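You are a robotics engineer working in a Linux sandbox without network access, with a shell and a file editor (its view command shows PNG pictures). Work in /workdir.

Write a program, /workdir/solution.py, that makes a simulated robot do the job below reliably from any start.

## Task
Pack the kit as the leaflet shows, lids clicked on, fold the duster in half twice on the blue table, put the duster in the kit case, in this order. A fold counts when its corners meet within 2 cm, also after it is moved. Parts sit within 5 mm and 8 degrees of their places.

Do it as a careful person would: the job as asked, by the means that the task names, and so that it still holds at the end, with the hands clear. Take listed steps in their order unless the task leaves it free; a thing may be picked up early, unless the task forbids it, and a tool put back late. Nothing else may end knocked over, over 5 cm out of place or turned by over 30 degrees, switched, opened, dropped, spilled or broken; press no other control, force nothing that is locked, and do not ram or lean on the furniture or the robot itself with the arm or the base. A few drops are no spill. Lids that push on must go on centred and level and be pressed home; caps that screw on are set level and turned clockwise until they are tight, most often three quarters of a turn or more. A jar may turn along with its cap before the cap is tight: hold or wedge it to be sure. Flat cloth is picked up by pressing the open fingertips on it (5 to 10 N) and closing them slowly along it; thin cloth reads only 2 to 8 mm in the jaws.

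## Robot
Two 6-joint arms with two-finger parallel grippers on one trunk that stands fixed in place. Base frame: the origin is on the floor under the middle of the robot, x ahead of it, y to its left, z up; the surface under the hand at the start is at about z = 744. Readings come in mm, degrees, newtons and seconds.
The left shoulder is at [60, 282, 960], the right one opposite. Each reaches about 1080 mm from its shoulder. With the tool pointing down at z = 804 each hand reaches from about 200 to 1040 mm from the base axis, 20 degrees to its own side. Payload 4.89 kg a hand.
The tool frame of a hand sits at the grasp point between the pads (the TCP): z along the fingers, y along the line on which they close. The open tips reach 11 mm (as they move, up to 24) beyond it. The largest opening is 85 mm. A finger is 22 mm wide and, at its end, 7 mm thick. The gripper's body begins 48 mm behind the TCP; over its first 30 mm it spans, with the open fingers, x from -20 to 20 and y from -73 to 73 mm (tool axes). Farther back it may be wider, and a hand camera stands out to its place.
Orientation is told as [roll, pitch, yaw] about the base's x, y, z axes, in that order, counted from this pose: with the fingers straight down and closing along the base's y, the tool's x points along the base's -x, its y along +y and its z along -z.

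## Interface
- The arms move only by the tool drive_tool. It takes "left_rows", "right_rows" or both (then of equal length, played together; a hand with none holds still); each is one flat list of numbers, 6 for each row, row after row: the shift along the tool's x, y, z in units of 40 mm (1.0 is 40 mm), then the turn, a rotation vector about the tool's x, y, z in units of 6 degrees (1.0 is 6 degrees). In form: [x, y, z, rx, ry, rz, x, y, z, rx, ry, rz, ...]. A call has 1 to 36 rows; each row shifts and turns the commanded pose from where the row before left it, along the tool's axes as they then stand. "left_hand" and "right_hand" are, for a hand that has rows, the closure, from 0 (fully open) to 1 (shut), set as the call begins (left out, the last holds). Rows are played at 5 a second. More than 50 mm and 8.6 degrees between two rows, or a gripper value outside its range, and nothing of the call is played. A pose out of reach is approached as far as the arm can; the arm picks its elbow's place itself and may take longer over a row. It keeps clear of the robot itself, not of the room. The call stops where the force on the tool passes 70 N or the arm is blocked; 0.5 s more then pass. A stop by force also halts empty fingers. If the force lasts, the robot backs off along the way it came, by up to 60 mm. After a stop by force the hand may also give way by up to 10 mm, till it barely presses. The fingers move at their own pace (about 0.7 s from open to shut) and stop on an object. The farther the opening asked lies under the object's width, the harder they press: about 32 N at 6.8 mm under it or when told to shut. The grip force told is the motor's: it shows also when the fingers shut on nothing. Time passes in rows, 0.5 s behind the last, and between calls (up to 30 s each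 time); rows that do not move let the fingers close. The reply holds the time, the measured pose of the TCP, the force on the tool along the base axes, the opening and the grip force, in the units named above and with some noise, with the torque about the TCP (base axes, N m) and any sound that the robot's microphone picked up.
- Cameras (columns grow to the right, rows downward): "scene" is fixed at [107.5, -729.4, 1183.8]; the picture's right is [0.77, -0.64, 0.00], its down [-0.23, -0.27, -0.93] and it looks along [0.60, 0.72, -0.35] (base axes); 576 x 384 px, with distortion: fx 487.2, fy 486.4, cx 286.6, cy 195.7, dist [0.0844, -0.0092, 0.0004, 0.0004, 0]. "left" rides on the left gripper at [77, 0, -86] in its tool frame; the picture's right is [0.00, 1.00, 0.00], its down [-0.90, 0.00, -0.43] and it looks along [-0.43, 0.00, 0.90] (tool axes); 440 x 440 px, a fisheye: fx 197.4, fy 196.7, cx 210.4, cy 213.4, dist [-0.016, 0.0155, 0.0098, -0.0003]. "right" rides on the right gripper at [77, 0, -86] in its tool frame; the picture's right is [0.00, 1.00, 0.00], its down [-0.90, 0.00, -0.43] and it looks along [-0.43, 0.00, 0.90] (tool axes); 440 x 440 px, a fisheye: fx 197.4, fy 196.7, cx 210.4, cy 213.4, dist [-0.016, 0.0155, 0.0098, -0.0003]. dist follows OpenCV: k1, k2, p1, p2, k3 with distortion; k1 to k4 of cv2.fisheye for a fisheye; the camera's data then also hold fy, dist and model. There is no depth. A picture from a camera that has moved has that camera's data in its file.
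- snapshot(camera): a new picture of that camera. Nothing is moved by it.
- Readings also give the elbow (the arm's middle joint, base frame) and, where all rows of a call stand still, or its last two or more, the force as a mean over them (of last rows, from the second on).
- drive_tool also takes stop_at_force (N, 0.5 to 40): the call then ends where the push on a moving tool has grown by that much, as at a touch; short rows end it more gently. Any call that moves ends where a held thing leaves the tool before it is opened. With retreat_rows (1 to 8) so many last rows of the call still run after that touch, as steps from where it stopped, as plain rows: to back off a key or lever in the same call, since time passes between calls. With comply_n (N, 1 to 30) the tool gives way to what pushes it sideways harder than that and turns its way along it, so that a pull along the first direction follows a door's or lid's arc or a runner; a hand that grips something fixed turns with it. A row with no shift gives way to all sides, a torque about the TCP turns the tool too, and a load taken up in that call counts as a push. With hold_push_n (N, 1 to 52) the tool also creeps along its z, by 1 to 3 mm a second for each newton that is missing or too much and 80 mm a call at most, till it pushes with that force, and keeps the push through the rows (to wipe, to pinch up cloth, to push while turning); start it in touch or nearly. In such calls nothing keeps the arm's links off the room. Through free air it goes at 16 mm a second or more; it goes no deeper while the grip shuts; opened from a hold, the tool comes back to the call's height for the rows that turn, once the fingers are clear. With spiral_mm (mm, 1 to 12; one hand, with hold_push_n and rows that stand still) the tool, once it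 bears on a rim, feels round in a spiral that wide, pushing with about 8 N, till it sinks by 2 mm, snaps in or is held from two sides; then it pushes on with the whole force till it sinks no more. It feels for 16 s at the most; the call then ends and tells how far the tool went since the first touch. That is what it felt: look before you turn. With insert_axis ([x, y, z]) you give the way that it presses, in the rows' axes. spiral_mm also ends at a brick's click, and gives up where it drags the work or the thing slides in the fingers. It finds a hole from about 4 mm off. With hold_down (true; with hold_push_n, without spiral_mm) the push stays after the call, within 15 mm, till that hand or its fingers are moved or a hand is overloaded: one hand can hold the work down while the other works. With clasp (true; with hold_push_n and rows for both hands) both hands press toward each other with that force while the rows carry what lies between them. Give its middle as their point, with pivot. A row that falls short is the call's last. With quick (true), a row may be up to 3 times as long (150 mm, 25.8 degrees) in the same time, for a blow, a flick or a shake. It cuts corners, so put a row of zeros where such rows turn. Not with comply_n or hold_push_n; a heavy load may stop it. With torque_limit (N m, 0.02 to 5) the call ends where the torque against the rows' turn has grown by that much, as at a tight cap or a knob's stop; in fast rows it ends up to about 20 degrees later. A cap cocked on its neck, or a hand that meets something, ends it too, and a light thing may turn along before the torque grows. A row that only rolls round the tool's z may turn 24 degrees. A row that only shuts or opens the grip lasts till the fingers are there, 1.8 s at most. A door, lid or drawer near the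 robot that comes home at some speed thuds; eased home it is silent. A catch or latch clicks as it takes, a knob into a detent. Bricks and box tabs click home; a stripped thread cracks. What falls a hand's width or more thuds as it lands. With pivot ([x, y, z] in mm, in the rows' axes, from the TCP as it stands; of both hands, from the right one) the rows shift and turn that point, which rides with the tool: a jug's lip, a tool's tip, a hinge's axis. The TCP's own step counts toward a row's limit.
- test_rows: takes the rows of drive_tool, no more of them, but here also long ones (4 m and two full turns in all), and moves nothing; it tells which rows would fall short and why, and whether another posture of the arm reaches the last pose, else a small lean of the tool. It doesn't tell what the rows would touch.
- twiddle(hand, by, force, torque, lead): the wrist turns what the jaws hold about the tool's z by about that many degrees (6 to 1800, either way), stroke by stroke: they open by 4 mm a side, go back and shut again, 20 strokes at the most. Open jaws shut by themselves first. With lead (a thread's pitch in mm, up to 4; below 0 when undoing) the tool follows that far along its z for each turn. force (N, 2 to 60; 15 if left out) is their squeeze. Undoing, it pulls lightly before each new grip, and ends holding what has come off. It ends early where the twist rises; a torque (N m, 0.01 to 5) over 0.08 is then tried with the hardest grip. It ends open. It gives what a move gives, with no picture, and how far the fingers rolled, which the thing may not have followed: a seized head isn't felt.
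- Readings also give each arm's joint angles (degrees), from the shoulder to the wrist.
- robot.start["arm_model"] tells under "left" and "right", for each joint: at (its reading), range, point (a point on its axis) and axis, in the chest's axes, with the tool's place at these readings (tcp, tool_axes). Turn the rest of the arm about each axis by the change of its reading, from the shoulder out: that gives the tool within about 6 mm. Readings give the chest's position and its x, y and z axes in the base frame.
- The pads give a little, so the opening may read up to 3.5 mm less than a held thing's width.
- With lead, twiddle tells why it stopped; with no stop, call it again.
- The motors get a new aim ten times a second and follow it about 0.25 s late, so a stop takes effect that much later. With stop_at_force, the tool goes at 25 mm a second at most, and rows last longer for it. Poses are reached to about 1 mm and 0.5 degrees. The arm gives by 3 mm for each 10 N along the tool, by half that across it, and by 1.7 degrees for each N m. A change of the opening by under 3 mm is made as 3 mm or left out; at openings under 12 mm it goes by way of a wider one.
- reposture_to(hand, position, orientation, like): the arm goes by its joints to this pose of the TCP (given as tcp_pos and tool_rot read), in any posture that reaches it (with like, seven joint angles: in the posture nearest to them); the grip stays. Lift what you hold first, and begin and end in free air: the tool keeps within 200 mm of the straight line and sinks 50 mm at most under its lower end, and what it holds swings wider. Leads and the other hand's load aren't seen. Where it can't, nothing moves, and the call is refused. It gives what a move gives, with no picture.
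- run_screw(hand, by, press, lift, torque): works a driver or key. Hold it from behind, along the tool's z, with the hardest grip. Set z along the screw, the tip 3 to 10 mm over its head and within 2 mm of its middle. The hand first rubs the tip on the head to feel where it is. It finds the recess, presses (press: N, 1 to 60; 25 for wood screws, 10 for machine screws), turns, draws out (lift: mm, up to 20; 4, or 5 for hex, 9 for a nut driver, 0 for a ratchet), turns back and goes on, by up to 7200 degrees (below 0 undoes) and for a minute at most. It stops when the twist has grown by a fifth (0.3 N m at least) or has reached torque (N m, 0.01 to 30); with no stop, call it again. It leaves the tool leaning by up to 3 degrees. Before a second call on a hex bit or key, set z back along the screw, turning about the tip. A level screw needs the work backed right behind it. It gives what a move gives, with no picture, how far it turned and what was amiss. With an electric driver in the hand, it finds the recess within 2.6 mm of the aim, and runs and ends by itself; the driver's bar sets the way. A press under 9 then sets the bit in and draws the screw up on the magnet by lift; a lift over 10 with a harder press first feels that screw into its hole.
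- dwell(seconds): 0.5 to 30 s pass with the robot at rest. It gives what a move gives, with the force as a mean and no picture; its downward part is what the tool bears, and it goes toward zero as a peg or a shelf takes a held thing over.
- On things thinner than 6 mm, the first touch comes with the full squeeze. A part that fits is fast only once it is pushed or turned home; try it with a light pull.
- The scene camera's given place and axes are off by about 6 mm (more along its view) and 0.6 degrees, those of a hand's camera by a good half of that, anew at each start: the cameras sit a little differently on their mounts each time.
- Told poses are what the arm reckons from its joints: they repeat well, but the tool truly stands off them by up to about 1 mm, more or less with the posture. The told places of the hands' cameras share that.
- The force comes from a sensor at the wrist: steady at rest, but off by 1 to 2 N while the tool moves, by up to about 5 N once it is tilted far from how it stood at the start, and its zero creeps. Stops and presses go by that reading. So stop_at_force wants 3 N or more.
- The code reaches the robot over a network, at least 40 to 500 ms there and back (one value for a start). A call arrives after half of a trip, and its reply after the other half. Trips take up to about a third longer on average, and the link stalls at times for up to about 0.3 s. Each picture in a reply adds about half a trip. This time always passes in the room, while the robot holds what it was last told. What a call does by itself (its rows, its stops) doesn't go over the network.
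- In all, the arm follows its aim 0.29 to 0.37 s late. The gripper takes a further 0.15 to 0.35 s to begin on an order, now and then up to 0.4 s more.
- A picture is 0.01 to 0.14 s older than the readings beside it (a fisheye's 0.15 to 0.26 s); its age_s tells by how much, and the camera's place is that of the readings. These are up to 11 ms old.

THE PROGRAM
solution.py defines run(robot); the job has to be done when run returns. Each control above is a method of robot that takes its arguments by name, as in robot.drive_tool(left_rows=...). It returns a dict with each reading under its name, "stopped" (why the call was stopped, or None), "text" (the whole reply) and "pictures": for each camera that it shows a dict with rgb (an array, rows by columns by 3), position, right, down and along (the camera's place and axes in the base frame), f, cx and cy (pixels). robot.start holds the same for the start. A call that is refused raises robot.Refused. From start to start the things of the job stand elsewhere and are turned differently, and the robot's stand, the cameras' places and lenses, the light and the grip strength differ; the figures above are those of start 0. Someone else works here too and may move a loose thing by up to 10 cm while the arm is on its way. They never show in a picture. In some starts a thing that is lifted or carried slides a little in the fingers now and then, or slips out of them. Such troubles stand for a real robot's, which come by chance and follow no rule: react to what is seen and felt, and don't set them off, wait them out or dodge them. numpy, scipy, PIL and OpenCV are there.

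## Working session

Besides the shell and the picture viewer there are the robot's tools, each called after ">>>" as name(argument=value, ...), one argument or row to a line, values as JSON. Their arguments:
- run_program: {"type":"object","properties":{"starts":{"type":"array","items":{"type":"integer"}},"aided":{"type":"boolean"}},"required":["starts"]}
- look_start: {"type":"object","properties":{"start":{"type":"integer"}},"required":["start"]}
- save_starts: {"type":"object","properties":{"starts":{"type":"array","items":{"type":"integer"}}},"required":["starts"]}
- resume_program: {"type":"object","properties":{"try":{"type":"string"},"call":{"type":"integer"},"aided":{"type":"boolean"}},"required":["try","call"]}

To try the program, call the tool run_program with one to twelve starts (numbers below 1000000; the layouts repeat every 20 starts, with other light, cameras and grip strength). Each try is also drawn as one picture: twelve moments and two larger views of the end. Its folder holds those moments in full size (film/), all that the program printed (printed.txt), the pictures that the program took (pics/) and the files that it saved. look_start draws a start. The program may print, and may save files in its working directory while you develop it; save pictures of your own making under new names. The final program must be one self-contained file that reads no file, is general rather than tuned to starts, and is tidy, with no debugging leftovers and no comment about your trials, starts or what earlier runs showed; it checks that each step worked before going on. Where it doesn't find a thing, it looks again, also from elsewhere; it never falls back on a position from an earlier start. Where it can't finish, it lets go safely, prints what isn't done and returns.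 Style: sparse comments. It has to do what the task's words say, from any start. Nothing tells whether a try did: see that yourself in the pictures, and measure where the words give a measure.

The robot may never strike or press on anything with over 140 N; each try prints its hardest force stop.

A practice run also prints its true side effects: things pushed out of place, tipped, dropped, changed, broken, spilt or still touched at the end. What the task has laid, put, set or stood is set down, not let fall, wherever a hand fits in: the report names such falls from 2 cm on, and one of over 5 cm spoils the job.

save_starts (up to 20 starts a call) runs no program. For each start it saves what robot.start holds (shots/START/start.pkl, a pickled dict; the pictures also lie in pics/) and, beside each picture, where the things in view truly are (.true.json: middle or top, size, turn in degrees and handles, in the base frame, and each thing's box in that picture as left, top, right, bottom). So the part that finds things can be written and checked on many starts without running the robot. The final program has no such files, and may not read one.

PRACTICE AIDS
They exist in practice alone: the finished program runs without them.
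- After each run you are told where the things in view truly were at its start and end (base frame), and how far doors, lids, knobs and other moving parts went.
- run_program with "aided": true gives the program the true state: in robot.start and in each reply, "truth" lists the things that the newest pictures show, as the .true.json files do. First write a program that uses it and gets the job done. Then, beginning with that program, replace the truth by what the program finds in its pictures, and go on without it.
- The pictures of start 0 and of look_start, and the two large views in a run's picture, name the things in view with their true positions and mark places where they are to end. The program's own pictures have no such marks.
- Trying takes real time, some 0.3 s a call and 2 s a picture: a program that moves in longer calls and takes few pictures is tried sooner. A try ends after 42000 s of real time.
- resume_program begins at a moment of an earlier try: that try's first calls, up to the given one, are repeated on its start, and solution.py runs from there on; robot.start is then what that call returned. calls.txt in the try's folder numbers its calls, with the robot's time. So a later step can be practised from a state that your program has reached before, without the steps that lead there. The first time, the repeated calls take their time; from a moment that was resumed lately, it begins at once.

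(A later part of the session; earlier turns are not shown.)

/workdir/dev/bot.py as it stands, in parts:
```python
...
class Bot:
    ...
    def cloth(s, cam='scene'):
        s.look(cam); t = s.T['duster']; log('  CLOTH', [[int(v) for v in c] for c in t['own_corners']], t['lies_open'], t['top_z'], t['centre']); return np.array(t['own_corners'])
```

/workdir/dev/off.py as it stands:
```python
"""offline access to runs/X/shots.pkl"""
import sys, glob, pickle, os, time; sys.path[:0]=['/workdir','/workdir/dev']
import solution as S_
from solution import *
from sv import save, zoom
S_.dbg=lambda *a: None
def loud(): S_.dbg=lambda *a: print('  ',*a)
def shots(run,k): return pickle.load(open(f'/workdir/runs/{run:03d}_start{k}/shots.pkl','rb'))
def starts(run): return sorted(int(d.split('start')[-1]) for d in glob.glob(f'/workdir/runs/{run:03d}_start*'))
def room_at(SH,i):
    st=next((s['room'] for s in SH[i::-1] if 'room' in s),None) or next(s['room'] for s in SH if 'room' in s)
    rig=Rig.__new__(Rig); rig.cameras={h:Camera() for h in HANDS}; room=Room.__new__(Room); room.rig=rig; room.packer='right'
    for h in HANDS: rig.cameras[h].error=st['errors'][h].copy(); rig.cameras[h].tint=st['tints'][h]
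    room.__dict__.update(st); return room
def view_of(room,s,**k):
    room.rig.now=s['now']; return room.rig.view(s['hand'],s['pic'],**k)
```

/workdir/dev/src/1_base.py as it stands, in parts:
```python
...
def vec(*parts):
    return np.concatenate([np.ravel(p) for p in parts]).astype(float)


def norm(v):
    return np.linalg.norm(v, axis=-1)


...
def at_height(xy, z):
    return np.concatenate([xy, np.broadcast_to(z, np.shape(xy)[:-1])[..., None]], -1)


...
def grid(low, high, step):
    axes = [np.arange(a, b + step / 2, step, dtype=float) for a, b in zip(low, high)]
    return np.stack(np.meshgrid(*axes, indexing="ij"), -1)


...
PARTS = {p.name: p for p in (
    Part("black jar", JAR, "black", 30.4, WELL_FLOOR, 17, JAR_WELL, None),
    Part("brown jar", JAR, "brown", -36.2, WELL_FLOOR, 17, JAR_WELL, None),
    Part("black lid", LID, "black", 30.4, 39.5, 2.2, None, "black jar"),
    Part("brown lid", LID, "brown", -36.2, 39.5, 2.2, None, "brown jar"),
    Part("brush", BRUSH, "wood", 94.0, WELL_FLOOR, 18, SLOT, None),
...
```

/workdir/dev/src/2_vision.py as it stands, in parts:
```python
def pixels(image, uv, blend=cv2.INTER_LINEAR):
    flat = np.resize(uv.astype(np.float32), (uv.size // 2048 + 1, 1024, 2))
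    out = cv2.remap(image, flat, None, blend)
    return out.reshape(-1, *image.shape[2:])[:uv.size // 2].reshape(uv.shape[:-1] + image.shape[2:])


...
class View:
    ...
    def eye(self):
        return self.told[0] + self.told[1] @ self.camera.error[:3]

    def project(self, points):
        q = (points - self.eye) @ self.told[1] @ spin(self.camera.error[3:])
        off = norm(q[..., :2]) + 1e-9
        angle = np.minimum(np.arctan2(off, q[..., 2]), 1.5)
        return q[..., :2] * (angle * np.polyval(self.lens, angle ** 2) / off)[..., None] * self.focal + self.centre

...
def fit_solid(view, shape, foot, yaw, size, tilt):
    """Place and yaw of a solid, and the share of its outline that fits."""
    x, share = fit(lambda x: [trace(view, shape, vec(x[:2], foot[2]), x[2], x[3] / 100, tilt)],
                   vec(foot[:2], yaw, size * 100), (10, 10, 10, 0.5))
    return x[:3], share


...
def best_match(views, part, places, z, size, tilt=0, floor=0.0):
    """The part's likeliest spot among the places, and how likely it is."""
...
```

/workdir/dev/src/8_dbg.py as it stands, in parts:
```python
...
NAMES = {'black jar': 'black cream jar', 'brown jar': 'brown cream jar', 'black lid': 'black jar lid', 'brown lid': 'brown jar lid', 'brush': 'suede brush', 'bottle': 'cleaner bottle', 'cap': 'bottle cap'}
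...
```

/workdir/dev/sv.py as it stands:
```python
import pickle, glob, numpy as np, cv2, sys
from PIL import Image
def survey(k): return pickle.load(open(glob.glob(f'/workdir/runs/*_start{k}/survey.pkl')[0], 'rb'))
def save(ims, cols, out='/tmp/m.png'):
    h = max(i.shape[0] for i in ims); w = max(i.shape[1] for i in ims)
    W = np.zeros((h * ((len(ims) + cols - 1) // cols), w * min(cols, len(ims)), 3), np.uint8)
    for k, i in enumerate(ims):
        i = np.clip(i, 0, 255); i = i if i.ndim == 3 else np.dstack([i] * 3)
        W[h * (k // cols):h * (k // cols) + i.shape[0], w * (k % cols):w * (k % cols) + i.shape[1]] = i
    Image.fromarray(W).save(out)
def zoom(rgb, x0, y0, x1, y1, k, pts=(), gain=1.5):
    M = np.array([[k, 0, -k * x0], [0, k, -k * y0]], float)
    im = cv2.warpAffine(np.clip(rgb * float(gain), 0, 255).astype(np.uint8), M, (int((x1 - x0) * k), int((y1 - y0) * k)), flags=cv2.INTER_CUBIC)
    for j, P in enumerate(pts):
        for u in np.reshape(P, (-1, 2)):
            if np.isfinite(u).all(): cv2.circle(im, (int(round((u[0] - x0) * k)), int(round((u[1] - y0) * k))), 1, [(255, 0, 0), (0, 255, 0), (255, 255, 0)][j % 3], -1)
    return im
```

View /tmp/m.png

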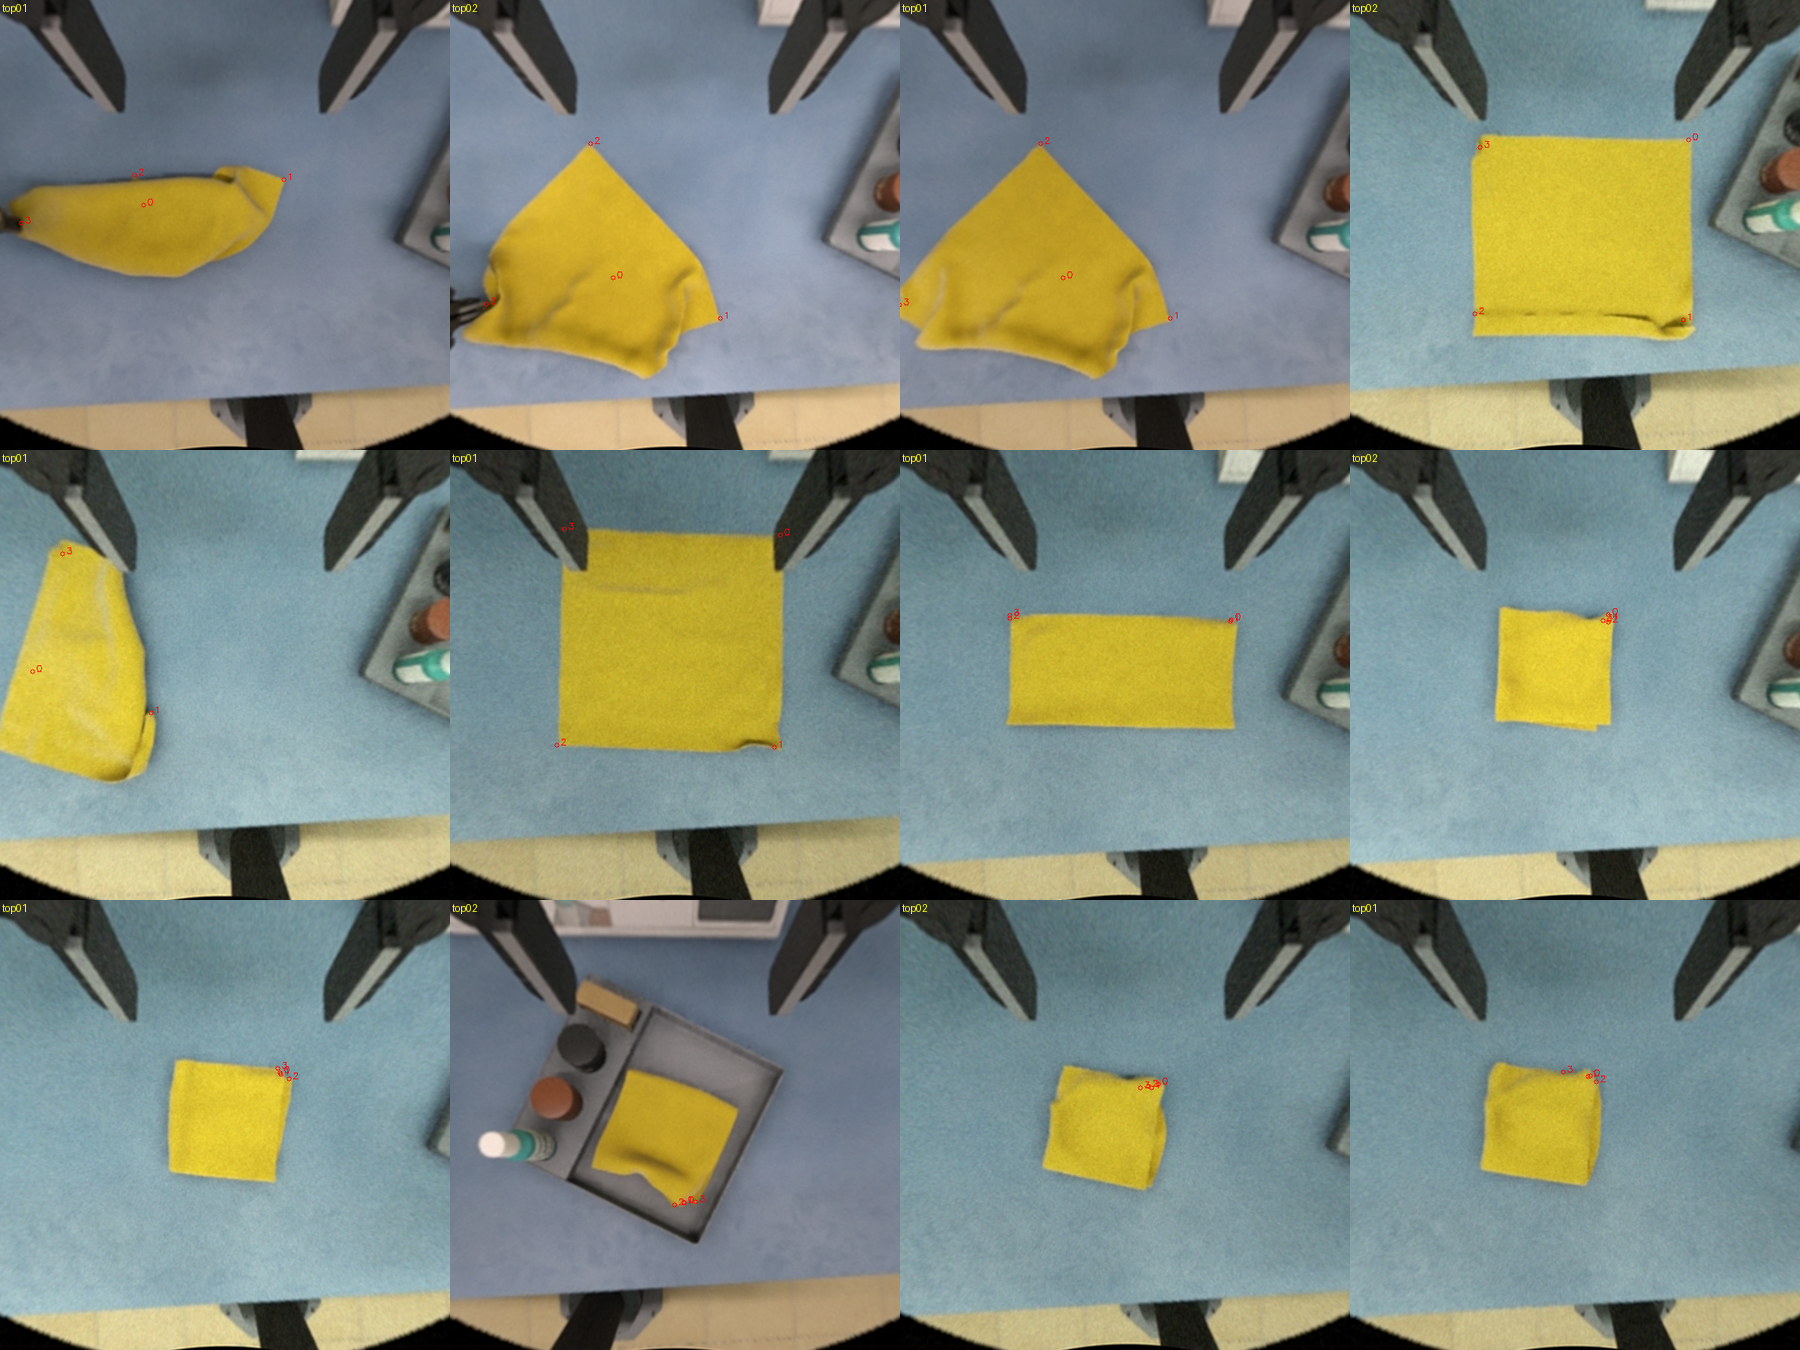

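```bash
cd /workdir/dev && cat > t6.py <<'E'
from off import *
ims=[]
for run,ks in ((24,range(28,40)),(25,range(40,48))):
  for k in ks:
    SH=shots(run,k); room=room_at(SH,12); T=SH[10]['T']['duster']
    vs=[view_of(room,s) for s in SH[2:8] if s['hand']=='left']
    c=vec(T['centre'][:2]); G=grid(c-170,c+170,1)[::-1,::-1]; P=at_height(G,room.z+4)
    v=min(vs,key=lambda v:norm(v.eye[:2]-c))
    im=np.clip(pixels(v.rgb,v.project(P))*1.3,0,255).astype(np.uint8).copy()
    for i,q in enumerate(T['own_corners']):
        u=(int(c[1]+170-q[1]),int(c[0]+170-q[0])); cv2.circle(im,u,3,(255,0,0),1); cv2.putText(im,'%d:%d'%(i,q[2]-room.z),(u[0]+5,u[1]),0,.4,(255,0,0))
    cv2.putText(im,str(k),(3,335),0,.5,(255,255,255)); ims.append(im)
save(ims,5)
E
python3 t6.py
```

```text
(no output)
```

View /tmp/m.png

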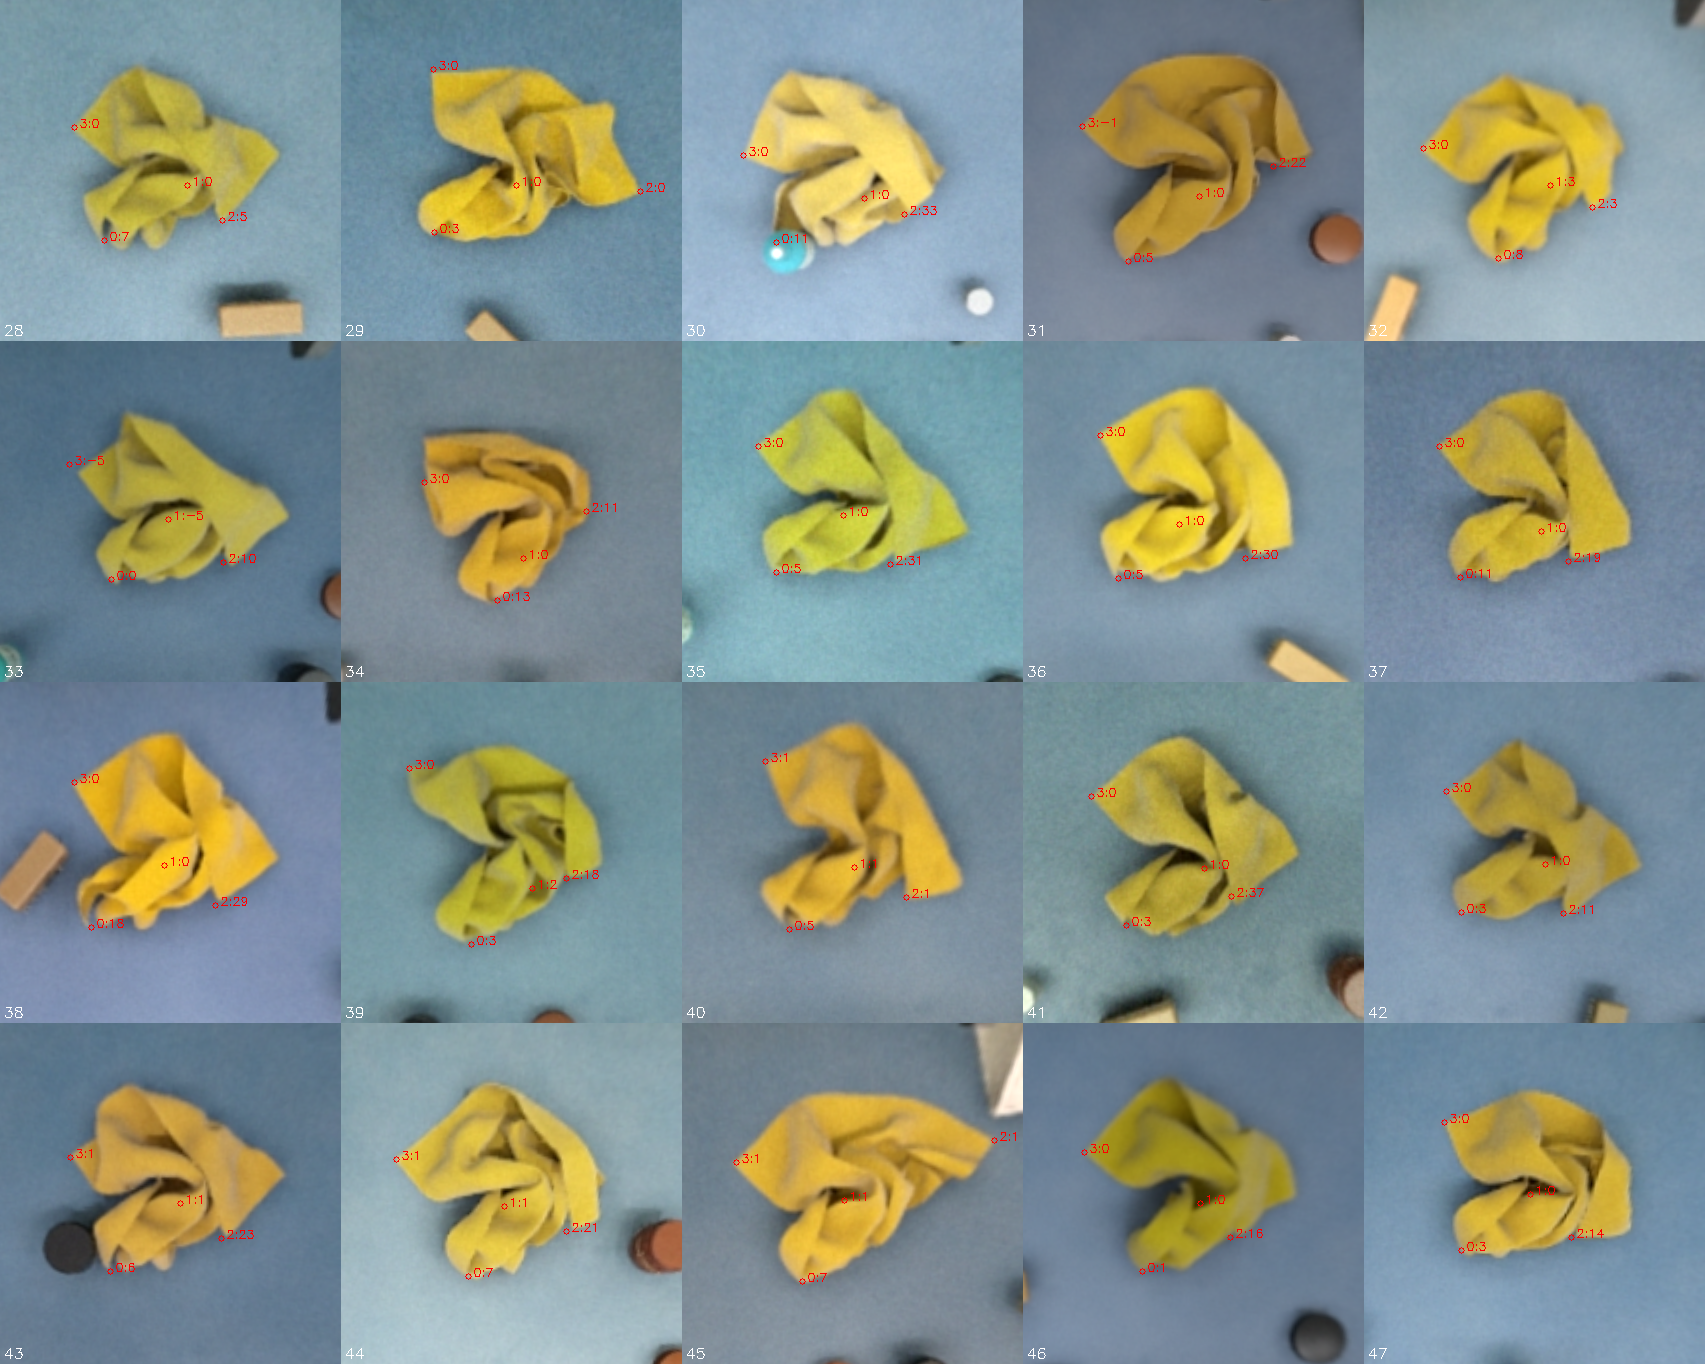

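```bash
cd /workdir/dev
cat > t7.py <<'E'
from off import *
for run in (24,25,26):
  for k in starts(run):
    try: SH=shots(run,k)
    except Exception: continue
    seen=set()
    for i,s in enumerate(SH):
        if s['tag']=='pick' and 'lid' not in s['part'] and 'brush' not in s['part']:
            t=s['T'][NAMES[s['part']]]; key=(s['part'],t['tilt'])
            if key in seen or (t['tilt']<20 and (run!=25 or k>41)): continue
            seen.add(key)
            room=room_at(SH,i); v=view_of(room,s); part=PARTS[s['part']]
            if norm(v.eye[:2]-t['centre'][:2])>60: continue
            out=[]
            for tilt in (0,90):
                spot,score=best_match([v],part,t['centre'][:2]+grid((-10,-10),(10,10),2).reshape(-1,2),room.z,room.size,tilt)
                place,share=fit_solid(v,part.shape,vec(spot.xy,room.z),spot.yaw,room.size,tilt); out+=[score,share]
            print(run,k,i,s['part'],t['tilt'],np.array(out))
E
python3 t7.py; grep -h LOST ../runs/026*/log.txt | cut -c1-170 | awk '!s[$2$3$6$9$10]++' | head -20
```

```text
24 34 96 bottle 90 [0.41 0.3  0.57 0.55]
24 37 84 bottle 90 [0.37 0.29 0.73 0.85]
25 32 11 black jar 0 [1.   1.   0.8  0.44]
25 32 14 brown jar 0 [1.   0.75 0.8  0.43]
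25 32 40 bottle 0 [0.9  0.83 0.46 0.27]
25 32 43 cap 0 [1.   1.   0.94 0.54]
25 34 11 black jar 0 [0.99 1.   0.81 0.29]
25 34 22 brown jar 0 [0.98 0.88 0.78 0.35]
25 34 34 bottle 0 [1.   0.86 0.46 0.15]
25 37 11 black jar 0 [0.99 1.   0.79 0.45]
25 37 14 brown jar 0 [1.   0.96 0.78 0.43]
25 37 52 bottle 0 [0.92 0.89 0.46 0.23]
25 39 11 black jar 0 [0.98 1.   0.78 0.35]
25 39 16 brown jar 0 [1.   1.   0.78 0.38]
25 39 36 bottle 0 [0.93 1.   0.46 0.18]
25 39 39 cap 0 [1.   1.   0.95 0.56]
25 40 11 black jar 0 [1.   1.   0.82 0.29]
25 40 14 brown jar 0 [1.   0.98 0.77 0.33]
25 40 28 bottle 0 [0.99 0.83 0.46 0.14]
25 40 31 cap 0 [1.   1.   0.95 0.67]
25 41 11 black jar 0 [0.96 1.   0.76 0.32]
25 46 55 bottle 90 [0.45 0.26 0.62 0.75]
26 49 26 black jar 90 [0.95 0.24 0.89 0.81]
LOST black jar true tilt 0 foot 0.95 casegap 134.8 [(196, 0, 23, 0.47), (2, 90, 0, 0.44), (1, 0, 0, 0.43), (196, 90, 23, 0.42)]
LOST black jar true tilt 0 foot 0.95 casegap 134.66 [(206, 0, 23, 0.56), (192, 0, 23, 0.49), (2, 90, 0, 0.48), (1, 0, 0, 0.45)]
LOST black jar true tilt 0 foot 0.95 casegap 134.6 [(2, 0, 0, 0.47), (3, 90, 0, 0.45), (193, 0, 23, 0.4), (197, 90, 23, 0.39)]
LOST black jar true tilt 0 foot 0.95 casegap 54.61 [(1, 90, 0, 0.65), (119, 0, 23, 0.6), (5, 0, 0, 0.58), (119, 90, 23, 0.46)]
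LOST black jar true tilt 0 foot 0.95 casegap 52.97 [(4, 90, 0, 0.62), (9, 0, 0, 0.54), (128, 0, 23, 0.39), (126, 90, 23, 0.39)]
LOST black jar true tilt 90 foot -9.05 casegap 249.9 [(309, 0, 23, 0.51), (0, 90, 0, 0.48), (3, 0, 0, 0.46), (6, 90, 0, 0.42)]
LOST black jar true tilt 90 foot -9.05 casegap 249.88 [(313, 0, 23, 0.44), (313, 90, 23, 0.39), (4, 0, 0, 0.39), (0, 90, 0, 0.37)]
LOST black jar true tilt 0 foot 1.22 casegap 52.26 [(0, 90, 0, 0.69), (0, 0, 0, 0.66), (118, 0, 20, 0.5), (118, 90, 20, 0.47)]
LOST black jar true tilt 90 foot -8.78 casegap 245.13 [(3, 90, 0, 0.51), (1, 0, 0, 0.49), (399, 90, 20, 0.45), (400, 0, 20, 0.44)]
LOST black jar true tilt 0 foot 1.22 casegap 126.05 [(1, 0, 0, 0.79), (1, 90, 0, 0.71), (292, 0, 20, 0.68), (5, 0, 0, 0.53)]
LOST black jar true tilt 0 foot 1.22 casegap 169.64 [(0, 0, 0, 0.79), (3, 0, 0, 0.71), (0, 90, 0, 0.68), (3, 90, 0, 0.65)]
LOST black jar true tilt 0 foot 1.22 casegap 67.1 [(0, 0, 0, 0.72), (0, 90, 0, 0.68), (158, 0, 20, 0.51), (158, 90, 20, 0.45)]
```

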